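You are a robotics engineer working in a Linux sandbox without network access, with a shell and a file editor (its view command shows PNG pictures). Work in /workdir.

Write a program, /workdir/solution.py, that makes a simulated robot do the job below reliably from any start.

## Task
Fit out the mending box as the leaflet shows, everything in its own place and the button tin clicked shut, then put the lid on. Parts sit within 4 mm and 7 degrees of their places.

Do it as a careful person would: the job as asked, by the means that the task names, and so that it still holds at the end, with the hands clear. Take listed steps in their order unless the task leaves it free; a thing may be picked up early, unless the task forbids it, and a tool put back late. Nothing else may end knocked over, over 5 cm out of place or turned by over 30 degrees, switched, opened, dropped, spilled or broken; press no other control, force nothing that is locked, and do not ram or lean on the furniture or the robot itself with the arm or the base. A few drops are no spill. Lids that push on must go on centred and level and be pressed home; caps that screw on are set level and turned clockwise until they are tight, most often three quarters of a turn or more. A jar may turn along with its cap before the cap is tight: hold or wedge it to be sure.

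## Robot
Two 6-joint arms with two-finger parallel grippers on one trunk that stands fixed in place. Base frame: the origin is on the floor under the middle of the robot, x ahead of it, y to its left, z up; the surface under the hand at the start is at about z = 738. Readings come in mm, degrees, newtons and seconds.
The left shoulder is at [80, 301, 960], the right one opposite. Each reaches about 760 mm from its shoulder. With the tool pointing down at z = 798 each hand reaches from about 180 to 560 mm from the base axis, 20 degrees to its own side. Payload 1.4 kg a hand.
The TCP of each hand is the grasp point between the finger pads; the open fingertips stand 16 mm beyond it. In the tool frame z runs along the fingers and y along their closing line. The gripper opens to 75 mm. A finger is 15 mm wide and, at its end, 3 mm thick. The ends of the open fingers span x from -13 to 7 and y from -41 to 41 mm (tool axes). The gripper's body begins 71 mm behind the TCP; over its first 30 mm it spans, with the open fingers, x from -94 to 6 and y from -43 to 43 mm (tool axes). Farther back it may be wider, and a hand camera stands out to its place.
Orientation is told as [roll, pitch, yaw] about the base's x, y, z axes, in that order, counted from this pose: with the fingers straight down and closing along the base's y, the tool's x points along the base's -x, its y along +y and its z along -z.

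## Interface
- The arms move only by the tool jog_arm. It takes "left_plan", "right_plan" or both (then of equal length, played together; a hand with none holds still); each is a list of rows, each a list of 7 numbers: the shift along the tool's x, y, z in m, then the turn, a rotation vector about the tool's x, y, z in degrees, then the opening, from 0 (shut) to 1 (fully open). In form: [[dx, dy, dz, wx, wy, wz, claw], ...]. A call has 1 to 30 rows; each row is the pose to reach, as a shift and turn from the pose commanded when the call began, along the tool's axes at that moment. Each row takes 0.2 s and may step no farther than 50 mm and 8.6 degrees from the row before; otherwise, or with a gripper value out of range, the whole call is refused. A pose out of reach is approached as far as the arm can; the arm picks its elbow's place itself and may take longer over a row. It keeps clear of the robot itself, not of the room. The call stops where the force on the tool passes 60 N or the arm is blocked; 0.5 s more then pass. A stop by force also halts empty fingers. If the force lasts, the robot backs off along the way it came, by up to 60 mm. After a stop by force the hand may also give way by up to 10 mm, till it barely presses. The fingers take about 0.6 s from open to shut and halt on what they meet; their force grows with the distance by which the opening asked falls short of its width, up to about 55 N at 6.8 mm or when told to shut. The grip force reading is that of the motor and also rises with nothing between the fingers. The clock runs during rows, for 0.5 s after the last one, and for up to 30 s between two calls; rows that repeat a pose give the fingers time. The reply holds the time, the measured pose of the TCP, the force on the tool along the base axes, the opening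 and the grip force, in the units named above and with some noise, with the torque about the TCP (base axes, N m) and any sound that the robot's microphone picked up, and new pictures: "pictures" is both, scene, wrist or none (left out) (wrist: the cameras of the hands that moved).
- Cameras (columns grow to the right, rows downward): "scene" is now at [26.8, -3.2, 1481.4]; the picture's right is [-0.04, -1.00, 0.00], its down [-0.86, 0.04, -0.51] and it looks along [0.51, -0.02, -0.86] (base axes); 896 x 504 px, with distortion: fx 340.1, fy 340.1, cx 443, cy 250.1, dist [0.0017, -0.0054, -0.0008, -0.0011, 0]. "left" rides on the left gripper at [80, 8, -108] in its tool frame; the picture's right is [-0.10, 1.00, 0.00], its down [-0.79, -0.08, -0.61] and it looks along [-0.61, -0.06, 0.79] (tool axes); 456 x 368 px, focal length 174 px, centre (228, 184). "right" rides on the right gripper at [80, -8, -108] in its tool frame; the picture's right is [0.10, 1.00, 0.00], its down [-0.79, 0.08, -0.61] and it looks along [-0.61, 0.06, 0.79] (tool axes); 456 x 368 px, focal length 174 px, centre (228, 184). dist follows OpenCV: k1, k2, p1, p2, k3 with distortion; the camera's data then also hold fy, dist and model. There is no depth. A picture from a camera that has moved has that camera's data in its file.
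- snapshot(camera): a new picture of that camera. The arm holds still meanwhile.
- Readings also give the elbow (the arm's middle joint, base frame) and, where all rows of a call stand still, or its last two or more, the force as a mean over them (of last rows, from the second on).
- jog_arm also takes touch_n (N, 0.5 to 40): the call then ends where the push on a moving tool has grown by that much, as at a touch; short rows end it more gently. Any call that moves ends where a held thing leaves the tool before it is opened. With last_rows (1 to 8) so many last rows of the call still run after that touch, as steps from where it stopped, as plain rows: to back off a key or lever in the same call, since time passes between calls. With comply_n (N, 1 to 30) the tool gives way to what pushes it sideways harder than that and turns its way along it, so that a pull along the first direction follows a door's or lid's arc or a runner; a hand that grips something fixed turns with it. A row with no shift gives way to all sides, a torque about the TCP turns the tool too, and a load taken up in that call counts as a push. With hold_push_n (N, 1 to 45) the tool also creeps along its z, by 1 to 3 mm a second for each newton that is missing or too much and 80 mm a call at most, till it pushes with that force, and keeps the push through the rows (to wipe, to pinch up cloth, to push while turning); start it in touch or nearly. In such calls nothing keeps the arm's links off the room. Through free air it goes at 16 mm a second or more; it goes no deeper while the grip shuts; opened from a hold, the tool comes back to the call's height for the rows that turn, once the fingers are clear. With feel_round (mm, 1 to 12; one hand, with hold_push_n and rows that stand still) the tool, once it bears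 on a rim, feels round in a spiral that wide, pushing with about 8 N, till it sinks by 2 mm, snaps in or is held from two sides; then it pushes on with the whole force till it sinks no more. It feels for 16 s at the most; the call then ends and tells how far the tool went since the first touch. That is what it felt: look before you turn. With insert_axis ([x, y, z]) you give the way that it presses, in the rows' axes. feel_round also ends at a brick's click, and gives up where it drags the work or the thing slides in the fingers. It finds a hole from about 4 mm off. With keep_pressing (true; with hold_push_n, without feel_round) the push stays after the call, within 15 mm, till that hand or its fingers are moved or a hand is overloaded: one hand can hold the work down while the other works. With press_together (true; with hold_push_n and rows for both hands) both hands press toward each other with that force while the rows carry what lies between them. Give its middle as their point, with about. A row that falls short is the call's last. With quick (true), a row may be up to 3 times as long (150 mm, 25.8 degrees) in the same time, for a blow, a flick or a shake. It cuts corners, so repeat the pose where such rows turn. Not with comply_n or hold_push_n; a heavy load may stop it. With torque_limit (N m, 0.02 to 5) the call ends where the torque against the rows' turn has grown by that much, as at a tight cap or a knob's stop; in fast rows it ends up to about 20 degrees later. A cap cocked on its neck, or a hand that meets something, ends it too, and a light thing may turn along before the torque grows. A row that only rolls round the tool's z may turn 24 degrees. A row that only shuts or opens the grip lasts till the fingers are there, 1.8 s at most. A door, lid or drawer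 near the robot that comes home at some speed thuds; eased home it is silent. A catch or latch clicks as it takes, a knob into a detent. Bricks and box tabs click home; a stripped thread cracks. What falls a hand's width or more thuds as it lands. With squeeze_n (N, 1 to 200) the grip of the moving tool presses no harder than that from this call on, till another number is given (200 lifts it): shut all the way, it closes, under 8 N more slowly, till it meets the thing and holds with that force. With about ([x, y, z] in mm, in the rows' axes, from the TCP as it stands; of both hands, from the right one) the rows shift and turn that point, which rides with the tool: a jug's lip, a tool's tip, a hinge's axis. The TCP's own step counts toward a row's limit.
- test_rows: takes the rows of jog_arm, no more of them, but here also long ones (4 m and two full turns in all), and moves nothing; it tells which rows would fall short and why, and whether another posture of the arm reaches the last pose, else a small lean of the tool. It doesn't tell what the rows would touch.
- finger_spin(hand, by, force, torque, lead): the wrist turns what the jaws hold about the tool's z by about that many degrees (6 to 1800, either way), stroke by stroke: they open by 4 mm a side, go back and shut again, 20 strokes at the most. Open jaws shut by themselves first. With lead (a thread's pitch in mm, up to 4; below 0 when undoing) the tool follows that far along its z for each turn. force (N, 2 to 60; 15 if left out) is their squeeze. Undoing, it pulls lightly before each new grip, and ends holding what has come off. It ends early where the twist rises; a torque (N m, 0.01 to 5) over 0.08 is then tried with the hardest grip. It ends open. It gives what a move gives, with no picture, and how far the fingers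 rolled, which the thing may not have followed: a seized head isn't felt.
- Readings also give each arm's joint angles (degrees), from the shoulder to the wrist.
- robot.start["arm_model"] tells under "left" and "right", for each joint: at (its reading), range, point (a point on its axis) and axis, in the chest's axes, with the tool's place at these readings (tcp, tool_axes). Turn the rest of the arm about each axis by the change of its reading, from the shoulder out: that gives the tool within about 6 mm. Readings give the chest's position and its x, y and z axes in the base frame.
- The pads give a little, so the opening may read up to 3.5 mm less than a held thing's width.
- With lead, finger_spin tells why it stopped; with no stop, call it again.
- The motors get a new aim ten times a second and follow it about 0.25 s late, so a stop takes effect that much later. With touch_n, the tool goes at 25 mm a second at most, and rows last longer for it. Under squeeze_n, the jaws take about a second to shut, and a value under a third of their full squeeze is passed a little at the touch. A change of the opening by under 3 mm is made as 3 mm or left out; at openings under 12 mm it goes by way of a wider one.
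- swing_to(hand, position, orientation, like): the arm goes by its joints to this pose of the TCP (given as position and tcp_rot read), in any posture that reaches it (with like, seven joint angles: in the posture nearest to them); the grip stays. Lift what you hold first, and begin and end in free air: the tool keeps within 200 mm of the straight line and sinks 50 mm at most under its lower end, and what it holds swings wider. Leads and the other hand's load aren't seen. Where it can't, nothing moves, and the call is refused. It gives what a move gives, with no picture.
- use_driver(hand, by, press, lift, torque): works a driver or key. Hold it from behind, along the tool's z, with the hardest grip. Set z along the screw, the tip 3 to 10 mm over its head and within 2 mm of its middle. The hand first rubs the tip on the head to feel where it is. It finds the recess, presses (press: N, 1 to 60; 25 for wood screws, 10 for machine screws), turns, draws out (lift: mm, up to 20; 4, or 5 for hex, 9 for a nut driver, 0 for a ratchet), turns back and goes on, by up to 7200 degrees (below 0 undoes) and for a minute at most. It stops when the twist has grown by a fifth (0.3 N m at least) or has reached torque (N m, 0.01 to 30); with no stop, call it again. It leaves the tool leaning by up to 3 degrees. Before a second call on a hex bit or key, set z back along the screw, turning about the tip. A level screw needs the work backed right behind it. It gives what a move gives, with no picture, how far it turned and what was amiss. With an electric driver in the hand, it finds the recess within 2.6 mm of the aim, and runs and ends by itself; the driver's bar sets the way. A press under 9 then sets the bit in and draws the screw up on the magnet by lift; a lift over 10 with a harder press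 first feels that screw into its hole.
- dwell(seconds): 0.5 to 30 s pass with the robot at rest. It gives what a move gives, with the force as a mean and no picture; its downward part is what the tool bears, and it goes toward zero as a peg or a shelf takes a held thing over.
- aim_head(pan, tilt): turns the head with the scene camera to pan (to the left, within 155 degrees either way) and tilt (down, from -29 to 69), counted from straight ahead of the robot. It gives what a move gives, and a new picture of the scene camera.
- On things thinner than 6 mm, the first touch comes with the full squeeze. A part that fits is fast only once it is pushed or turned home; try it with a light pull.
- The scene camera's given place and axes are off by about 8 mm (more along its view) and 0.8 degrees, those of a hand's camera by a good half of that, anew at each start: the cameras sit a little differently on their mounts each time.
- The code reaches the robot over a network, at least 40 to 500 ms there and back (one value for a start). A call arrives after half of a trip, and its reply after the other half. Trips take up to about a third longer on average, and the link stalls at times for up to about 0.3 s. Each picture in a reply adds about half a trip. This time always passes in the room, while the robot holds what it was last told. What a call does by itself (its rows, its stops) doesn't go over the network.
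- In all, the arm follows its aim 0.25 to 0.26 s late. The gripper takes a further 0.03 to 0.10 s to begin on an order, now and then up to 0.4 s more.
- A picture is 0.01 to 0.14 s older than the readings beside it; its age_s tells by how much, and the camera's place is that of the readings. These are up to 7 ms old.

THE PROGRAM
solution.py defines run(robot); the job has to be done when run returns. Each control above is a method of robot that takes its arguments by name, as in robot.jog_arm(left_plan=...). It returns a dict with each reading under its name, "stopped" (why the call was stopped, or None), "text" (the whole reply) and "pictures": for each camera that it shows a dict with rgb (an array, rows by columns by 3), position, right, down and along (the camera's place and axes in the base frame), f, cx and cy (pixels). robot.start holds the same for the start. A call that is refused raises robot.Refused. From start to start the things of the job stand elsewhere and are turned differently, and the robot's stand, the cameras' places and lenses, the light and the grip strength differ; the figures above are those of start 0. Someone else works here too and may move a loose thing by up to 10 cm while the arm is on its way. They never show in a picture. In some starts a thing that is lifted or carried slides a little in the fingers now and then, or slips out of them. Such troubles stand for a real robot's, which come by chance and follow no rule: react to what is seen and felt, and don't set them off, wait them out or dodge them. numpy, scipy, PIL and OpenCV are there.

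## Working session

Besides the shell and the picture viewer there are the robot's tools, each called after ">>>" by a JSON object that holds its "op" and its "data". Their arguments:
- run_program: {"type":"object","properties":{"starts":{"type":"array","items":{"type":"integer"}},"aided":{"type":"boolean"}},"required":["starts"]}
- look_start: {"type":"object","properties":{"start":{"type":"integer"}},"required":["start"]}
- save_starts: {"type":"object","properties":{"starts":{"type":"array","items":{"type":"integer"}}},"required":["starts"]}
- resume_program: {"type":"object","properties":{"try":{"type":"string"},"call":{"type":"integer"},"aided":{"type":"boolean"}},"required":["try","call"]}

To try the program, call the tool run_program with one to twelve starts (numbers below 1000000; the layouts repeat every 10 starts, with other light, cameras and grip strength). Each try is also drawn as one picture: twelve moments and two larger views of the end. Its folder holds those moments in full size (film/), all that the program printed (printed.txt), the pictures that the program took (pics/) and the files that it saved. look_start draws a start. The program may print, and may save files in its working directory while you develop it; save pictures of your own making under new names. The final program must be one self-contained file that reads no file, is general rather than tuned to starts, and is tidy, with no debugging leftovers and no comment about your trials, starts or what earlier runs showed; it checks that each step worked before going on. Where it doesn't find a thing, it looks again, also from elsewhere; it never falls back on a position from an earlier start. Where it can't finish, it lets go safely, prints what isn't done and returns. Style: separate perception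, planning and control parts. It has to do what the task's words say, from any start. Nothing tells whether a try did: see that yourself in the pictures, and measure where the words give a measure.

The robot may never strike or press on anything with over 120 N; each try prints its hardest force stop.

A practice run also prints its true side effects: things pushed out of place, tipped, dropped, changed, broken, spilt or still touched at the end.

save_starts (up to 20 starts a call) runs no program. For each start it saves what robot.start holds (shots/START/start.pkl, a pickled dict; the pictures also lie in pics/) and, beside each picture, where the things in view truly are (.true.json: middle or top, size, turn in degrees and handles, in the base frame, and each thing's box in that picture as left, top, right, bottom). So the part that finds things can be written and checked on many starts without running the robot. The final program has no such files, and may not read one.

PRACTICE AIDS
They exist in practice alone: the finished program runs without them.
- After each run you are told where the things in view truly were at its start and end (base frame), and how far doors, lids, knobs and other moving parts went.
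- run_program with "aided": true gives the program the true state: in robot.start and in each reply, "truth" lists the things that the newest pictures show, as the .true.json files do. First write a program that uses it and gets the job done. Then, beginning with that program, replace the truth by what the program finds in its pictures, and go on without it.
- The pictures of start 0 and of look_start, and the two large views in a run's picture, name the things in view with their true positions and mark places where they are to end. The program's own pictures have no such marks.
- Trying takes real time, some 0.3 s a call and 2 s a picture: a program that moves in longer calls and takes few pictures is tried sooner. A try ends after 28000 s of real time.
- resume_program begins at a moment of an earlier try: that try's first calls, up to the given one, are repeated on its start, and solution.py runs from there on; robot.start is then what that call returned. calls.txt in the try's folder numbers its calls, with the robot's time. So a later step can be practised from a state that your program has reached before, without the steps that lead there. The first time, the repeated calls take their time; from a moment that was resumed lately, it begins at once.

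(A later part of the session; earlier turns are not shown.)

```bash
cd /workdir && cat src/g_control.py
```

```text
# ======================================================================================
# Control
# ======================================================================================

HOVER = 7.0
SWAYS = np.vstack([np.tile(1.8 * ring(7), (3, 1)), 0 * UP])
TAPS = np.vstack([np.zeros((2, 3)), 1.6 * ring(3), -2.6 * ring(3)])


class Mishap(Exception):
    """A step has not gone as planned."""


class Load:
    """A part in a hand; grip is the tool's pose in the part's frame and width the opening that it takes."""

    def __init__(self, side, part, grip, width):
        self.side, self.part, self.grip, self.width = side, part, grip, width


class Arms:
    """Moves the hands to true poses and takes their pictures."""

    def __init__(self, robot, world, planner):
        self.robot, self.world, self.planner, self.reply = robot, world, planner, robot.start
        self.commanded = {side: tool_read(robot.start, side) for side in SIDES}
        self.opening = dict.fromkeys(SIDES, FULL_OPENING)
        self.load, self.clicked = None, False

    def tool(self, side):
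        return self.world.calibration.true_tool(side, tool_read(self.reply, side))

    def tools(self):
        return {side: self.tool(side) for side in SIDES}

    def width(self, side):
        return self.reply[side + "_grip_width"]

    def jog(self, plans, **options):
        """Plays rows through the readings given for each hand; returns whether the call ended early."""
        for side, readings in plans.items():
            steps = [difference(inverse(self.commanded[side]) @ T, np.eye(4)) for T in readings]
            options[side + "_plan"] = [np.r_[step[:3] / 1000, step[3:], self.opening[side] / FULL_OPENING].tolist() for step in steps]
        self.reply = self.robot.jog_arm(**options)
        self.clicked |= any(sound in self.reply["text"] for sound in ("click", "snap"))
        ended = bool(self.reply["stopped"]) or "out of reach" in self.reply["text"] or "hold_push_n" in options
        for side, readings in plans.items():
            read = tool_read(self.reply, side)
            for T in (readings[:1] if ended else readings) + [read]:
                self.world.calibration.travelled(side, T)
            self.commanded[side] = read if ended else readings[-1]
        self.mind_load()
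        return ended

    def mind_load(self):
        load = self.load
        if load:
            load.part.T = self.tool(load.side) @ inverse(load.grip)
            if self.width(load.side) < 0.4 * load.width:
                load.part.forget()
                self.load = None
                raise Mishap("it slipped out of the fingers")

    def follow(self, side, tools, step=30.0, **options):
        """Moves through true poses in rows of at most so many mm; returns whether it was stopped."""
        ahead = [reachable(side, self.world.calibration.reading_for(side, tool)) for tool in tools]
        while ahead:
            readings = []
            for last, T in zip([self.commanded[side]] + ahead, ahead):
                rows = int(np.ceil((np.linalg.norm(difference(T, last).reshape(2, 3), axis=1) / (step, 6.5)).max()))
                readings += [between(last, T, (k + 1) / rows) for k in range(rows)]
            if readings and self.jog({side: readings[:24]}, **options):
                return True
            ahead = readings[24:]
        return False

    def slide(self, side, tool, step=12.0, **options):
        return self.follow(side, [tool], step, **options)

    def lag(self, side):
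        """How far a hand stands above where it is told to be."""
        return self.reply[side + "_position"][2] - self.commanded[side][2, 3]

    def lower(self, side, tool, force=2.5):
        """Moves down to a pose in short steps, until the hand bears on something; returns how far above the pose it has ended."""
        free, short = self.lag(side), self.tool(side)[2, 3] - tool[2, 3]
        height = short - free
        for _ in range(int(abs(short) / 4) + 6):
            height -= min(short, 5)
            self.slide(side, raised(tool, height))
            pressed, short = self.lag(side) - free, self.tool(side)[2, 3] - tool[2, 3]
            if pressed > (1 if self.reply[side + "_contact_force"][2] > force else force + 7):
                self.slide(side, raised(tool, height + pressed - 1))
                break
            if short < 1 or self.reply["stopped"]:
                break
        return short

    def shimmy(self, side, tool, size=1.0):
        """Moves slowly to a near pose, swaying in small circles on the way."""
        start, goal = self.commanded[side], self.world.calibration.reading_for(side, tool)
        self.jog({side: [reachable(side, moved(between(start, goal, (k + 1) / len(SWAYS)), size * sway)) for k, sway in enumerate(SWAYS)]})

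    def droop(self, side):
        """The shift and turn by which a load pulls a hand off its command; swaying first undoes the joints' friction."""
        self.jog({side: [reachable(side, moved(self.commanded[side], sway)) for sway in SWAYS]})
        return difference(tool_read(self.reply, side), self.commanded[side]).reshape(2, 3)

    def points(self, side):
        """Points on a hand and on what it holds, in the tool's frame."""
        points = hand_points(round(max(self.width(side), self.opening[side])))
        if self.load and self.load.side == side:
            points = np.vstack([points, self.load.part.at(inverse(self.load.grip)).outward(self.load.part.corners)])
        return points

    def lift_load(self):
        """Raises the held part above all things, and round the platform's edge."""
        side, height = self.load.side, max(self.world.table + CEILING - self.load.part.foot, 10)
        self.follow(side, [off_platform(raised(self.tool(side), rise), self.points(side)) for rise in np.arange(9, height + 9, 9)])

    def travel(self, side, goal):
        """Goes over the things to a pose, after taking the other arm out of the way if need be."""
        points = self.points(side)
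        poses, room = self.planner.path(side, self.tools(), goal, points)
        for azimuth in (0, 60):
            if room <= 18 and not (self.load and self.load.side != side):
                self.draw_in(other(side), azimuth)
                poses, room = self.planner.path(side, self.tools(), goal, points)
        if room < 0:
            raise Mishap("there is no clear way for the hand")
        if self.follow(side, poses[1:]):
            raise Mishap("the arm met something on its way")

    def draw_in(self, side, azimuth):
        """Takes a hand high and near its shoulder, and at least so many degrees round to its own side."""
        joints, outward = joints_for(side, self.tool(side)), OUTWARD[side]
        for goal in drawn_in(side, joints[0], joints[5]), drawn_in(side, outward * max(outward * joints[0], azimuth), joints[5] / 2):
            self.follow(side, self.planner.path(side, self.tools(), goal, self.points(side))[0][1:], 45.0)

    def set_fingers(self, side, opening, squeeze=200):
        self.opening[side] = min(opening, FULL_OPENING)
        self.jog({side: [self.commanded[side]]}, squeeze_n=squeeze)

    def look(self, *sides):
        """Views of the hands' cameras, taken at one moment; the pause also shows where the hands come to rest."""
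        self.jog({side: [self.commanded[side]] for side in sides}, pictures="wrist")
        for side in sides:
            self.commanded[side] = between(self.commanded[side], tool_read(self.reply, side), 0.4)
        return [self.world.view(self.reply, side) for side in sides]

    def overview(self):
        """Views of the whole table from the head, with the arms out of the way."""
        for side in SIDES:
            self.draw_in(side, 88)
        return [self.world.view(self.robot.aim_head(pan=pan, tilt=56), "scene") for pan in (30, -15)]


class Job:
    """Puts the parts in, step by step, and sees to it that each has got to its place."""

    TRIES = 7

    def __init__(self, robot):
        self.world = World(robot.start)
        self.planner = Planner(self.world)
        self.arms = Arms(robot, self.world, self.planner)
        self.misfits = 0

    # ---- looking

    def look(self, *sides):
        """Views of the hands' cameras, set right by the box where they show it."""
        world, views = self.world, self.arms.look(*sides)
        for view in views:
            if world.overlooks_box(view):
                self.misfits = 0 if world.take_bearing(view) else self.misfits + 1
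        if self.misfits >= 3:
            self.misfits = 0
            world.find_box_again(self.arms.overview())
            raise Mishap("the box was not where it had been")
        return [world.place_camera(view) for view in views]

    def go_to_see(self, body, sides=SIDES, eyes=(), margin=18.0, busy=()):
        """Takes the better placed of some hands to where it sees a body; returns that hand, or None."""
        tools = self.arms.tools()
        _, tool, side = min(((*self.planner.viewpoint(side, tools, body, eyes, margin, busy), side) for side in sides), key=lambda o: o[0])
        if tool is None:
            return None
        self.arms.opening[side] = FULL_OPENING
        self.arms.travel(side, tool)
        return side

    def view_of(self, body, views=(), sides=SIDES):
        """A list with one more view of a body, unless no hand can get to see it."""
        side = self.go_to_see(body, sides, [view.eye for view in views])
        return [*views, *(self.look(side) if side else ())]

    def get_bearings(self):
        """Finds the box, learns the errors of arms and cameras from views of it, and then finds all else."""
        world, overview = self.world, self.arms.overview()
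        if not world.find_box(overview):
            raise Mishap("the box was not found")
        world.balance_colours(overview)
        world.survey(overview)
        for side in SIDES[::-1]:
            views = []
            while len(views) < 7 and self.go_to_see(world.box, [side], [view.eye for view in views], 45 if len(views) < 3 else 20):
                views += self.arms.look(side)
                if len(views) == 3:
                    world.calibration.mount_camera(side, views)
                for view in views if len(views) >= 3 else ():
                    view.registered or world.register(view, 7, 100)
            if sum(view.registered for view in views) < 3:
                raise Mishap(f"the {side} hand's camera does not make out the box")
            world.balance_colours([world.place_camera(view) for view in views])
        world.calibration.fix_frame()
        world.survey(overview)
        self.search_overview(overview)

    def search_overview(self, overview):
        for view in overview:
            self.world.search_for(self.world.unsure(), [view])

    def examine(self, part):
        """Looks closely at a loose part and its neighbours; returns the views, or none if the part is not there."""
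        world, views = self.world, []
        for count in range(4):
            views = self.view_of(part, views, [nearer_side(part)])
            found = world.review(part, views)
            if part.T is None:
                return []
            plain = part.certainty > SURE and abs(part.T[2, 2]) > 0.99
            if found and (abs(world.notch_side(part, views)) > 0.6 if part.notch else count >= min(int(part.failures) + (not plain), 2)):
                break
        if not views:
            return []
        world.review_tray(views)
        place = part.centre
        for neighbour in world.known(part):
            if neighbour.T is not None and not neighbour.seated and length(neighbour.centre - place) < part.reach + neighbour.reach + 45:
                world.review(neighbour, views)
        for count in range(len(views)):
            doubted = [neighbour for neighbour in world.unsure() if neighbour is not part and neighbour.reach < LARGE]
            world.search_for(doubted, views[:count + 1], round_about([place], part.reach + 90))
        if part.T is None:
            return []
        if part.notch and world.notch_side(part, views) < 0:
            part.T = part.T @ spin(180)
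        return views

    def search(self, part, place):
        """Looks for the missing parts with a hand over a place, or with the head if there is no place."""
        world = self.world
        if place is None:
            return self.search_overview(self.arms.overview())
        for view in self.view_of(part.at(part.standing(np.eye(4), (*place[:2], world.ground(place))))):
            world.search_for(world.unsure(), [view])

    def find(self, part):
        """Views that show a part where it now is. The longer it has to be searched for, the less is asked of a match."""
        places = [part.last_seen] * (part.last_seen is not None) + [None, *self.world.lookouts(), None]
        credit, part.examined = 0.0, []
        for count in range(len(places) + 1):
            if part.T is not None:
                guess, views = part.centre, self.examine(part)
                part.examined.append(part.centre if views else guess)
                doubts = sum(length(part.examined[-1] - letdown) < 20 for letdown in part.letdowns)
                if views and part.certainty * 0.75 ** doubts > credit:
                    credit, match = part.certainty * 0.75 ** doubts, (part.T, part.certainty, views)
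            if credit > 0.8 * SURE * max(1 - count / 12, 0) or count == len(places):
                break
            part.forget()
            self.search(part, places[count])
        part.examined = []
        if not credit:
            raise Mishap("it was not found")
        part.T, part.certainty, views = match
        if length(to_shoulder(part)) > STRETCHED:
            self.planner.stretch_for(part)
        return views

    # ---- handling

    def hover(self, part, aside, views):
        """Plans a grip and takes a hand over it, again if the view from there shows that the plan does not hold."""
        world, arms, planner = self.world, self.arms, self.planner
        for _ in range(3):
            cost, side, tool, width, stations = planner.pick(part, aside)
            if not np.isfinite(cost):
                raise Mishap("no hand can get it to its place")
            planned, risk = part.T, planner.risk(part, tool, width)
            arms.opening[side] = planner.opening_for(part, tool, width)
            arms.travel(side, raised(tool, max(45, part.outward(part.corners)[:, 2].max() + 40 - tool[2, 3])))
            if not world.review(part, views[-2:] + self.look(side)):
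                raise Mishap("it is no longer where it was")
            tool = part.likest(part.T, planned) @ inverse(planned) @ tool
            shift, turn = part.gap(part.T, planned)
            if shift < 8 and turn < 20 and planner.risk(part, tool, width) < 1.5 * risk + 3:
                return side, tool, width, stations
        raise Mishap("it keeps moving")

    def straddle(self, part, side, grip, width, views):
        """Lowers the open fingers round a part, anew if they come down beside it; returns the pose in which to close them."""
        world, arms, tool = self.world, self.arms, part.T @ grip
        height = arms.tool(side)[2, 3] - tool[2, 3] - 14
        leeway = max(14 - min(length(point - grip[:3, 3]) for point, _, _ in part.pinches), 4)
        for _ in range(3):
            arms.slide(side, raised(tool, height))
            planned, short = part.T, arms.lower(side, tool, 3)
            world.review(part, views[-1:] + self.look(side))
            if part.T is None:
                raise Mishap("it is no longer where it was")
            part.T, (shift, turn) = part.likest(part.T, planned), part.gap(part.T, planned)
            if short <= leeway and shift < 8 and turn < 20:
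                return raised(part.T @ grip, (short + 1) * (short > 2))
            arms.slide(side, raised(tool, height))
            tool = part.T @ grip
            if not 3 < shift < 30 or turn > 20 or self.planner.risk(part, tool, width) > 4 * REGRIP:
                break
        raise Mishap("the fingers did not get round it")

    def take(self, part, side, tool, width, views):
        """Picks a part up with a planned grip, which is aimed anew once the fingers are round it."""
        arms = self.arms
        tool = self.straddle(part, side, inverse(part.T) @ tool, width, views)
        arms.lower(side, tool, 3)
        arms.set_fingers(side, 0, part.squeeze)
        if not width - 4.5 < arms.width(side) < width + 3 or arms.width(side) < 0.4:
            arms.set_fingers(side, arms.width(side) + PLAY + width * (arms.width(side) < width))
            raise Mishap("the fingers did not close on it as they should")
        arms.load = Load(side, part, inverse(part.T) @ arms.tool(side), arms.width(side))
        part.seated, part.origins, part.letdowns, arms.clicked = False, part.origins + [part.T], [], False
        arms.lift_load()

    def sight_load(self, watcher):
        """Finds how the held part sits in the fingers; returns by how many mm that differs from what was thought."""
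        load = self.arms.load
        views = self.look(*filter(None, (watcher, load.side)))
        self.arms.mind_load()
        body = self.world.in_hand(load.part, self.arms.tool(load.side), views) or load.part
        shift, turn = load.part.gap(body.T, load.part.T)
        load.part.T, load.grip = body.T, inverse(body.T) @ self.arms.tool(load.side)
        return shift + np.radians(turn) * body.reach

    def watcher_for(self, station, *others):
        """Takes the free hand to where it sees the mouth of a holder differently from the carrying hand and others."""
        arms, load = self.arms, self.arms.load
        eyes = [carry(arms.tool(side), self.world.calibration.mounts[side][:3, 3]) for side in (load.side, *filter(None, others))]
        busy = [arms.tool(load.side), self.aim(station.T, station.mouth + HOVER), self.aim(station.T, station.mouth / 2)]
        return self.go_to_see(load.part.at(raised(station.T, station.mouth + HOVER)), [other(load.side)], eyes, busy=busy)

    def bring(self, stations):
        """Carries the held part over the best of some stations; returns that one and the hand that watches."""
        arms, load, watcher = self.arms, self.arms.load, None
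        for _ in range(3):
            cost, station, tool = self.planner.put(load.part, load.side, load.grip, load.width, stations)
            if cost > 6 * REGRIP and len(stations) == 1:
                stations = stations + self.planner.stopovers(load.part, stations[0])
                cost, station, tool = self.planner.put(load.part, load.side, load.grip, load.width, stations)
            if tool is None:
                raise Mishap("it cannot be put down as it is held")
            arms.travel(load.side, raised(tool, max(self.world.table + CEILING - load.part.at(station.T).foot, station.mouth + 15)))
            watcher = self.watcher_for(station) if station.mouth else None
            if self.sight_load(watcher) < 8:
                break
        return station, watcher

    def aim(self, target, height):
        """The pose of the tool that has the held part so high over a target."""
        load = self.arms.load
        tool = raised(load.part.likest(target, load.part.T), height) @ load.grip
        reading = self.world.calibration.reading_for(load.side, tool)
        if length(difference(reachable(load.side, reading), reading)) > 4:
            raise Mishap("it has shifted in the fingers by more than the arm can make up for")
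        return tool

    def dip(self, target, mouth, end):
        """Starts a divider into its slots: one end goes in first and finds the wall, which lines up the other."""
        load, along = self.arms.load, end * target[:3, 0]
        tilt = np.cross(UP, along) * np.degrees(5 / load.part.reach)
        self.arms.slide(load.side, self.aim(moved(target, -2.5 * along, tilt), mouth + HOVER))
        self.arms.shimmy(load.side, self.aim(moved(target, -2.5 * along, tilt), mouth - 1))
        self.arms.slide(load.side, self.aim(moved(target, 2 * along, tilt), mouth - 2))
        self.arms.shimmy(load.side, self.aim(moved(target, 2 * along, tilt / 2), mouth - 8))
        self.arms.slide(load.side, self.aim(target, mouth - 12))

    def sink(self, target, mouth, droop):
        """Lowers the held part to a target and works it past what it meets; returns whether it has got there."""
        arms, side, part = self.arms, self.arms.load.side, self.arms.load.part
        slack, large = 7 if part.clicks else 2, part.reach > LARGE
        short = arms.lower(side, moved(self.aim(target, -4), *-droop * (1, 1, 0))) - 4
        for force in (2.5, 5, 10):
            if (short > slack or large) if force < 5 else slack < short < mouth - 5:
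                arms.shimmy(side, self.aim(target, short - 3), 1 + large)
                short = arms.lower(side, self.aim(target, -4), force) - 4
            if length((part.centre - part.at(target).centre)[:2]) > 4.5 + part.reach / 20:
                return False
        return short < slack + 1.5

    def insert(self, station, watcher):
        """Lines the held part up over its holder and lowers it in; while it meets the rim, it tries a little to the side."""
        world, arms, side, part = self.world, self.arms, self.arms.load.side, self.arms.load.part
        seat = inverse(world.box.T) @ station.T if station.onward else part.seat
        droop = arms.droop(side) if part.reach > LARGE else np.zeros((2, 3))
        for attempt, offset in enumerate(TAPS):
            if attempt == 3:
                watcher = self.watcher_for(station, watcher) or watcher
            for _ in range(3):
                arms.slide(side, moved(self.aim(world.box.T @ seat, station.mouth + HOVER), *-droop))
                if self.sight_load(watcher) < 2:
                    break
            target = moved(world.box.T @ seat, offset * (1 + (part.reach > LARGE)))
            if part.paint == "ply":
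                self.dip(target, station.mouth, (-1) ** attempt)
            if (part.paint != "ply" or self.sight_load(watcher) < 5) and self.sink(target, station.mouth, droop):
                return
            world.calibration.box_may_have_moved(0.5)
            rim = part.at(world.box.T @ seat).foot + station.mouth
            arms.slide(side, raised(arms.tool(side), max(rim - part.foot, 0) + HOVER + part.reach / 6))
            self.sight_load(watcher)
        raise Mishap("it does not go into its holder")

    def let_go(self):
        """Opens the fingers a little and lifts them clear."""
        arms, load = self.arms, self.arms.load
        arms.load = None
        arms.set_fingers(load.side, load.width + 0.7 * PLAY)
        arms.slide(load.side, raised(arms.tool(load.side), 55), 8.0)

    def set_down(self, target):
        self.arms.slide(self.arms.load.side, self.aim(target, 12))
        self.arms.lower(self.arms.load.side, self.aim(target, -15))
        self.let_go()

    def press_home(self, part):
        """Presses on the middle of a lid, harder and harder until it clicks."""
        arms = self.arms
        side, tool = self.planner.press(part)
        if tool is None:
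            raise Mishap("no hand can press on it")
        arms.opening[side] = 0
        arms.travel(side, raised(tool, 15))
        for force in (30, 45):
            if not arms.clicked:
                arms.lower(side, raised(tool, -8))
                arms.jog({side: [arms.commanded[side]] * 15}, hold_push_n=force, insert_axis=(-tool[2, :3]).tolist())
                arms.jog({side: [arms.commanded[side]] * 10}, hold_push_n=1, insert_axis=(-tool[2, :3]).tolist())
                arms.slide(side, raised(tool, 5))
        arms.slide(side, raised(tool, 50))
        if part.clicks and not arms.clicked:
            raise Mishap("it did not click")

    def check(self, part, views=()):
        """Whether a part is seen in its place; it is looked at from more sides before it counts as out of it."""
        for _ in range(3):
            if views and self.world.check_seat(part, views[-2:]):
                return True
            views = self.view_of(part.at(self.world.seat(part)), views)
        return bool(views) and self.world.check_seat(part, views[-2:])

    def secure(self, part, *sides):
        """Presses a lid home, and makes sure that a part that has been put in sits in its place."""
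        if part.lid:
            self.press_home(part)
        if not self.check(part, self.look(*sides) if sides else ()):
            raise Mishap("it does not sit in its place")

    def move(self, part, views, aside):
        """Takes a part up once and puts it aside, or into its seat or, failing that, where it is better placed for it."""
        part.letdowns.append(part.centre)
        side, tool, width, stations = self.hover(part, aside, views)
        self.take(part, side, tool, width, views)
        station, watcher = self.bring(stations)
        if not station.mouth:
            self.set_down(station.T)
            return
        self.insert(station, watcher)
        self.let_go()
        self.world.calibration.box_may_have_moved(0.3)
        if not station.onward:
            self.secure(part, *filter(None, (watcher, side)))

    def advance(self, part):
        """Moves a part, or one that is in its way. A lid that lies askew on the box comes off first, so that the box can be seen."""
        world, last = self.world, part is self.world.parts[-1]
        if last and not world.glazed() and not self.inspect():
            raise Mishap("the box is not ready for it")
        views = self.find(part)
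        if world.at_seat(part) and not part.lid:
            part.seated = True
        elif world.at_seat(part) and (self.arms.clicked or not part.clicks):
            self.secure(part)
        elif culprit := world.intruder(part) or self.planner.hindrance(part):
            self.move(culprit, self.find(culprit), not twins(part, culprit))
        else:
            self.move(part, views, last and world.glazed())

    def recover(self):
        """Puts down what is held: on a free spot or, failing that, where it came from or on whatever is under it."""
        arms = self.arms
        for _ in range(2):
                if arms.load:
                    arms.lift_load()
                    self.set_down(self.bring(self.planner.dumps(arms.load.part))[0].T)
            if load := arms.load:
                arms.travel(load.side, reachable(load.side, raised(load.part.origins[-1] @ load.grip, CEILING)))
            if load := arms.load:
                arms.lower(load.side, raised(arms.tool(load.side), self.world.table - load.part.foot))
                self.let_go()

    # ---- the job as a whole

    def prepare(self):
        """Gets its bearings, from the beginning again if that fails; returns whether it has them."""
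        for _ in range(3):
            try:
                self.get_bearings()
                return True
            except Exception as trouble:
                reason = str(trouble)
                self.world.start_afresh(self.arms.robot.start)
        print(f"Not done: nothing is put into the mending box ({reason}).")
        return False

    def attempt(self, part):
        """Goes on with a part until it is in or something goes wrong; each move counts as a small failure."""
        try:
            while not part.seated and part.failures < self.TRIES:
                part.failures += 0.25
                self.advance(part)
        except Exception as trouble:
            part.failures, part.trouble = part.failures + 0.75, str(trouble)
            self.recover()

    def urgency(self, part):
        """Within a step, parts that are easy to get at come first, and of those the ones with the longest way."""
        if part.T is None:
            return int(part.failures), True, 0.0
        return int(part.failures), self.planner.difficulty(part) > 3 * REGRIP, -length(self.world.seat(part)[:3, 3] - part.centre)

    def next_part(self):
        """The part to go on with, if any; a lid waits until all before it is in."""
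        complete = True
        for step in self.world.steps:
            pending = [part for part in step if not part.seated and part.failures < self.TRIES and (complete or not part.lid)]
            if pending:
                return min(pending, key=self.urgency)
            complete &= all(part.seated for part in step)
        return None

    def inspect(self):
        """Whether all parts are still seen in their places, before the box is closed."""
        views = self.view_of(self.world.box, self.view_of(self.world.box))
        return all([self.check(part, views) for part in self.world.parts[:-1] if part.paint != "tin"])

    def fit_out(self):
        while part := self.next_part():
            self.attempt(part)

    def finish(self):
        """Takes the hands clear, and tells what is not done."""
        self.recover()
        for side in SIDES:
                self.arms.draw_in(side, 30)
        for part in self.world.parts:
            if not part.seated:
                print(f"Not done: the {part.name} is not in its place ({part.trouble}).")


def run(robot):
    job = Job(robot)
    if job.prepare():
        job.fit_out()
    job.finish()
```

```bash
cd /workdir && cat src/f_planning.py
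```

```text
# ======================================================================================
# Planning
# ======================================================================================

CEILING = 88.0
APART = 42.0
REGRIP = 5.0
PLAY = 11.0

# How far beyond the TCP a pinch may lie, and what counts against that.
DEPTHS = ((3, 0.0), (8, 0.2), (12, 1.2), (18, 5.0))
STRETCHED, STRETCHED_DEPTHS = 680, ((8, 0.2), (12, 1.2), (15, 2.5), (18, 5.0), (20, 8.0), (22, 14.0))


def other(side):
    return SIDES[side == "left"]


def nearer_side(thing):
    return min(SIDES, key=lambda side: length(thing.centre - SHOULDERS[side]))


def to_shoulder(thing):
    """The level way from a thing to the nearer shoulder."""
    return (SHOULDERS[nearer_side(thing)] - thing.centre) * (1, 1, 0)


def arm_bodies(side, tool):
    return [hand_body(FULL_OPENING).at(tool)] + limb_bodies(side, tool)


def drawn_in(side, azimuth, roll=0.0):
    """The pose of a hand that is held high and near its shoulder."""
    return joint_frames(side, (azimuth, 3, 102, 68, 0, roll))[-1]


def off_platform(tool, points):
    """The tool's pose, shifted ahead as far as keeps some points of it off the edge of the robot's own platform."""
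    (_, _, low), (front, side, high) = PLATFORM.bounds[0]
    xs, ys, zs = carry(tool, points).T
    nearness = np.minimum(np.interp(zs, (low - 30, low - 10, high + 15, high + 45), (0, 1, 1, 0)), (side + 45 - np.abs(ys)).clip(0) / 30)
    return moved(tool, (((front + 20 - xs).clip(0) * nearness).max(), 0, 0))


class Grips:
    """Ways to hold a part: poses of the tool in the part's frame, with the width held and what counts against each."""

    def __init__(self, grips):
        self.grips = list(grips)
        self.poses, self.widths, self.flaws = map(np.array, zip(*self.grips))

    @classmethod
    def of(cls, part, pinches, step=7.5, depths=DEPTHS):
        grips, body = [], part.at(np.eye(4))
        for rank, (point, closing, width) in enumerate(pinches):
            endwise = part.turns == ROUND and closing[2] > 0
            for y in (closing, -closing)[:1 + (endwise or part.turns != ROUND)]:
                pinch = pose(point)
                pinch[:3, :3] = np.c_[np.cross(y, np.roll(y, 1)), y, np.roll(y, 1)]
                for angle, (depth, flaw) in itertools.product([0] if endwise else np.arange(0, 360, step), depths):
                    grip = pinch @ pose(turn=(0, angle, 0)) @ pose(-UP * depth)
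                    pads = carry(grip, [(x, width / 2 - 1.5, np.clip(12, depth - 6, depth)) for x in (0, 4.5)])
                    if body.distance(pads, 5).min() < 0.7 and body.distance(carry(grip, hand_points(round(width) + 8)), 5).min() > 2:
                        hidden = max(52 - angle_between(carry(grip, CAMERA.middle) - point, UP), 0) * part.swivels
                        grips.append((grip, width, flaw + 0.5 * rank ** 2 + hidden / 10))
        return cls(grips)


class Station:
    """A pose in which a part is taken up or put down; onward is the cost of getting it from there to its seat."""

    def __init__(self, T, mouth=0.0, onward=np.inf):
        self.T, self.mouth, self.onward, self.costs = T, mouth, onward, None


class Planner:
    """Chooses grips, places, viewpoints and paths. Its costs are about 1 for each slight risk."""

    def __init__(self, world):
        self.world, self.grips, self.random = world, {}, np.random.default_rng(0)

    # ---- grips

    def grips_for(self, part):
        if part.name not in self.grips:
            self.grips[part.name] = Grips.of(part, part.pinches)
        return self.grips[part.name]

    def stretch_for(self, part):
        """Adds the best of a much finer choice of grips for a part that an arm barely reaches."""
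        point, closing, width = part.pinches[0]
        fine = Grips.of(part, [(point + rise * UP, closing, width) for rise in (0, 6, 10)], 1.0, STRETCHED_DEPTHS)
        costs = self.rate(part, Station(part.T), nearer_side(part), fine)[0] + fine.flaws
        self.grips[part.name] = Grips(self.grips_for(part).grips + [fine.grips[k] for k in np.argsort(costs)[:12]])

    def rate(self, part, station, side, grips, without=None):
        """For each grip, the cost and the pose of the best way to have the hand at a station."""
        tools = (station.T @ part.symmetries)[None] @ grips.poses[:, None]
        tilt, slant = np.degrees(np.arccos(-tools[..., 2, 2].clip(-1, 1))), np.degrees(np.abs(tools[..., 2, 1]))
        some = np.nonzero((tilt < 80) & (slant < np.minimum(slant.min(1, keepdims=True) + 4, 35)))
        costs = np.full(tilt.shape, np.inf)
        above = tools[some] + np.outer([0, 0, station.mouth + 15, 0], [0, 0, 0, 1])
        room = np.minimum(*(self.world.calibration.room(side, poses) for poses in (tools[some], above)))
        costs[some] = np.where(room > 0.3, 5 / (room.clip(0) + 1) + (tilt[some] / 45) ** 2 + (slant[some] / 15) ** 2, np.inf)
        for width in np.unique(grips.widths):
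            some = np.nonzero(np.isfinite(costs) & (grips.widths == width)[:, None])
            if len(some[0]):
                costs[some] += self.tightness(tools[some], round(width + PLAY / 2), (part, without))
        return costs.min(1), tools[np.arange(len(tools)), costs.argmin(1)]

    def tightness(self, tools, opening, ignored):
        """The cost of how near a hand in each of some poses, and on its way down there, comes to things."""
        world, hand = self.world, hand_points(opening)
        leeway = 1 + np.linalg.norm(hand - (0, 0, 10), axis=1) / 45
        points = carry_all(tools, hand)
        floor = np.minimum(clearance(points, world.trays, 15), points[..., 2] - world.table)
        bodies = [body for body in world.fixed() + world.known() if body not in world.trays and body not in ignored]
        beside = clearance(points, bodies, 25)
        beside[:, ::3] = np.minimum(beside[:, ::3], clearance(points[:, ::3] + UP * 25, bodies, 25))
        beside = np.minimum(beside, clearance(points + UP * 65, [PLATFORM] + world.furniture, 25))
        floor, beside = (np.where(gaps < limit, gaps / leeway, 15).min(1) for gaps, limit in ((floor, 15), (beside, 25)))
        costs = 3 / (floor.clip(0) + 0.5) + 18 / (beside.clip(-1) + 1.6) + 25 * (-1 - beside).clip(0) - 1.2
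        return np.where((floor > 0.3) & (beside > -2), costs, np.inf)

    def risk(self, part, tool, width):
        return self.tightness(tool[None], round(width + PLAY / 2), (part,))[0]

    def opening_for(self, part, tool, width):
        """The opening that leaves the fingers the most room between a part and its neighbours."""
        plays = np.array([1.8, 1.4, 1, 0.75, 0.5, 0.35]) * PLAY
        openings = np.minimum(width + plays, FULL_OPENING).round()
        return openings[np.argmin([self.tightness(tool[None], opening, (part,))[0] + 30 / play for opening, play in zip(openings, plays)])]

    def costs_at(self, part, station, without=None):
        """The cost of each grip at a station, for each hand."""
        if station.costs is None:
            station.costs, station.tools = map(np.array, zip(*(
                self.rate(part, station, side, self.grips_for(part), without) for side in SIDES)))
        return station.costs

    # ---- routes of parts

    def free_spots(self, part):
        """Places on the table and its trays that have the most room round them."""
        world = self.world
        things = [Body("", [solid], tray.T, tray.scale) for tray in world.trays for solid in tray.solids[1:]]
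        room = room_within(grown(world.top, -25) & ~footprints([world.box, PLATFORM] + things + world.furniture + world.known(part)))
        merit = np.where((room > part.reach + 5) & (REACHES.min(0) < 600) & (REACHES.min(0) > 200),
                         np.minimum(room, 70) - 0.2 * REACHES.max(0).clip(520, 750), -np.inf)
        spots = []
        while len(spots) < 7 and np.isfinite(merit.max()):
            spot = MAP[np.unravel_index(merit.argmax(), merit.shape)]
            merit[np.linalg.norm(MAP - spot, axis=-1) < 110] = -np.inf
            spots.append(spot + UP * world.ground(spot))
        return spots

    def resting_places(self, part):
        """Poses in which a part can be put down; a long one also has room where it came from."""
        places = [T for T in part.origins if part.reach > LONG and not self.world.over_box(part.at(T))]
        return places + [part.standing(way, spot) for spot in self.free_spots(part) for way in part.ways_to_rest(45)]

    def stopovers(self, part, seat):
        """Stations at which a part can be put down and taken anew on the way to its seat."""
        world, flaws = self.world, self.grips_for(part).flaws
        stations = [Station(world.seat(twin), twin.mouth) for twin in world.parts if twins(part, twin) and not twin.seated]
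        if part.paint != "ply":
            stations = [Station(T) for T in self.resting_places(part)]
        for _ in range(3):
            onward = np.min([self.costs_at(part, station) + station.onward for station in stations + [seat]], 0)
            for station in stations:
                station.onward = (station.costs + flaws + onward).min() + REGRIP
        return stations

    def dumps(self, part):
        """Stations at which to be rid of a held part: at rest if that can be, or else as it is held."""
        anyhow = [part.standing(spin(turn) @ part.T, spot + 10 * UP) for spot in self.free_spots(part) for turn in range(0, 360, 45)]
        return [Station(T, 0.0, 0.0) for T in self.resting_places(part)] + [Station(T, 0.0, 50.0) for T in anyhow]

    def seat_station(self, part):
        return Station(self.world.seat(part), part.mouth, 0.0)

    def pick(self, part, aside=False):
        """How to take a part up to get it to its seat, or else aside: the cost, hand, tool pose, width and stations ahead."""
        start, seat, grips = Station(part.T), self.seat_station(part), self.grips_for(part)
        taking, stations = self.costs_at(part, start) + grips.flaws, [seat][aside:]
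        if not np.isfinite(taking).any():
            return np.inf, None, None, None, []
        totals = taking + self.costs_at(part, seat)
        if aside or totals.min() > taking.min() + (seat.costs + grips.flaws).min() + REGRIP:
            stations += [station for station in self.stopovers(part, seat) if part.gap(station.T, part.T)[0] > 20 + 100 * aside]
            totals = taking + np.min([station.costs + station.onward for station in stations] + [taking + np.inf], 0)
        chance = self.random.random(totals.shape) * part.failures
        hand, grip = np.unravel_index((totals + chance).argmin(), totals.shape)
        return totals[hand, grip], SIDES[hand], start.tools[hand, grip], grips.widths[grip], stations

    def put(self, part, side, grip, width, stations):
        """Where to put a part as it is now held: the cost, the station and the tool's pose there."""
        choice = np.inf, None, None
        for station in sorted(stations, key=lambda station: station.onward):
            if station.onward < choice[0]:
                (cost,), (tool,) = self.rate(part, station, side, Grips([(grip, width, 0)]))
                choice = min(choice, (cost + station.onward, station, tool), key=lambda option: option[0])
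        return choice

    def difficulty(self, part, without=None):
        """The least cost of taking a part up at all."""
        return (self.costs_at(part, Station(part.T), without) + self.grips_for(part).flaws).min()

    def hindrance(self, part):
        """A loose part that had better be moved before this one is taken, if there is one."""
        cost, culprit = min(self.difficulty(part), 60), None
        for neighbour in self.world.neighbours(part) if cost > 3 * REGRIP else ():
            if not neighbour.seated and length(neighbour.centre - part.centre) < part.reach + neighbour.reach + 110:
                detour = self.difficulty(part, neighbour) + 2 * REGRIP
                if detour < cost and detour + self.difficulty(neighbour) < cost:
                    cost, culprit = detour + self.difficulty(neighbour), neighbour
        return culprit

    def press(self, part):
        """The hand, and its pose, to bear on the middle of a lid with shut fingers."""
        top = pose(UP * part.corners[:, 2].max() * part.scale)
        fingers = Grips((top @ spin(turn) @ pose(turn=(0, 180 + tilt, 0)) @ pose((-1, 0, -15)), 0, 0)
                        for tilt in range(-50, 51, 5) for turn in range(0, 360 // part.turns, 15))
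        options = [(*self.rate(part, Station(self.world.seat(part)), side, fingers), side) for side in SIDES]
        costs, tools, side = min(options, key=lambda option: option[0].min())
        return side, tools[costs.argmin()] if np.isfinite(costs.min()) else None

    # ---- viewpoints

    def viewpoint(self, side, tools, body, eyes=(), margin=18.0, busy=()):
        """A pose from which a hand's camera sees a body well, and differently from some eyes, with its cost.

        tools are the present poses of both hands; if the other one cannot make way, busy are the poses that it will take.
        """
        world, mount, count = self.world, self.world.calibration.mounts[side], 900
        low, high = np.transpose([(-25, 25), (115, 190), (-40, 40), (-105, 105), (-0.4, 0.4), (-0.7, -0.2), (140, 260)])
        draws = self.random.uniform(low, high, (count, 7))
        turns = Rotation.from_euler("ZYX", draws[:, :3] + (heading(body.centre - SHOULDERS[side]), 0, 0), degrees=True)
        distance = draws[:, 6] + margin + 90 * (np.arange(count) % 5 == 0)
        poses = np.tile(np.eye(4), (count, 1, 1))
        poses[:, :3, :3] = (turns * Rotation.from_euler("z", draws[:, 3:4], degrees=True)).as_matrix()
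        aims = carry(mount, unit(np.c_[draws[:, 4:6], np.ones(count)]) * distance[:, None])
        poses[:, :3, 3] = body.centre - np.einsum("nij,nj->ni", poses[:, :3, :3], aims)
        points, lenses = carry_all(poses, hand_points(FULL_OPENING)), carry_all(poses, mount[None, :3, 3])[:, 0]
        arm = [limb for tool in busy for limb in arm_bodies(other(side), tool)]
        feasible = ((world.calibration.room(side, poses) > 4) & (points[..., 2].min(1) > world.table + CEILING + margin - 18)
                    & (clearance(points, world.fixed() + world.known(), margin).min(1) >= margin)
                    & (clearance(points, arm, APART + 25).min(1) >= APART + 25))
        rays = unit(lenses - body.centre)
        joints = joints_for(side, poses)
        costs = distance / 60 + np.abs(joints - joints_for(side, tools[side])).max(1) / 120 + (-OUTWARD[side] * joints[:, 0] / 45).clip(0) ** 3
        costs += ((50 - joints[:, 2]) / 10).clip(0)
        costs += sum(2.5 * np.abs(rays @ unit(eye - body.centre)) ** 3 for eye in eyes) + 6 * np.maximum(0.6 - rays[:, 2], 0)
        hiding = [thing for thing in world.fixed() + world.known() if thing.name != body.name] + arm
        sizes = np.ptp(body.corners, axis=0)
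        faces = np.abs(rays @ body.T[:3, :3]) @ (sizes.min() / sizes)
        marks = body.samples()
        if busy:
            marks = np.vstack([marks + 6 * unit(marks - body.centre), body.outward(np.vstack([8 * ring(9), 8 * ring(9) + 12 * UP]))])
        options = [(costs[k] - 1.5 * min(faces[k], 1) + 5 * (1 - unhidden(marks, lenses[k], hiding, 5).mean()), poses[k])
                   for k in np.argsort(np.where(feasible, costs - 1.5 * faces, np.inf))[:min(feasible.sum(), 45)]
                   if self.limb_room(side, poses[k], arm) > 20]
        options.sort(key=lambda option: option[0])
        return next((option for option in options[:8] if not busy or self.path(
            side, tools, option[1], hand_points(FULL_OPENING))[1] > 18), (np.inf, None))

    # ---- paths

    def limb_room(self, side, tool, arm):
        """How far the forearm and wrist stay from the other arm and the furniture."""
        joints = np.array([frame[:3, 3] for frame in joint_frames(side, joints_for(side, tool))])
        points = np.vstack([np.linspace(joints[2], joints[3], 7), joints[4]])
        return min(clearance(points, arm, 150).min() - APART, clearance(points, self.world.furniture, 100).min()) - 42

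    def path(self, side, tools, goal, points):
        """Poses that take a hand over the things to its goal, and the room that they leave.

        points lie on the hand and on what it holds, in the tool's frame.
        """
        world, arm = self.world, arm_bodies(other(side), tools[other(side)])
        ends = [joints_for(side, T) for T in (tools[side], goal)]
        near = [drawn_in(side, joints[0], joints[5]) for joints in ends]

        def aloft(T, ceiling):
            return off_platform(raised(T, max(world.table + ceiling - carry(T, points)[:, 2].min(), 0)), points)

        def room(poses):
            hand = carry_all(np.array(poses), points)
            beside = clearance(hand, world.furniture + [PLATFORM], 25).min(1)
            allowance = np.max([25 - beside[k] - 0.15 * np.abs(hand - hand[k]).max((1, 2)) for k in (0, -1)], 0)
            return min((beside + allowance.clip(0)).min(), clearance(hand, arm, APART + 25).min() - APART,
                       *(self.limb_room(side, T, arm) for T in poses[::-2]))

        options = []
        for ceiling, detour in ((CEILING, []), (1.7 * CEILING, []), (CEILING, near[:1]), (CEILING, near[1:]), (CEILING, near)):
            stops = [joints_for(side, T) for T in (aloft(tools[side], ceiling), *detour, aloft(goal, ceiling))]
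            poses = [tools[side], aloft(tools[side], ceiling)]
            for a, b in zip(stops, stops[1:]):
                poses += [aloft(joint_frames(side, q)[-1], ceiling) for q in np.linspace(a, b, 2 + int(np.abs(a - b).max() / 4))[1:-1]]
            poses += [aloft(goal, ceiling), goal]
            options.append((poses, room(poses)))
            if options[-1][1] > 18:
                break
        return max(options, key=lambda option: option[1])
```

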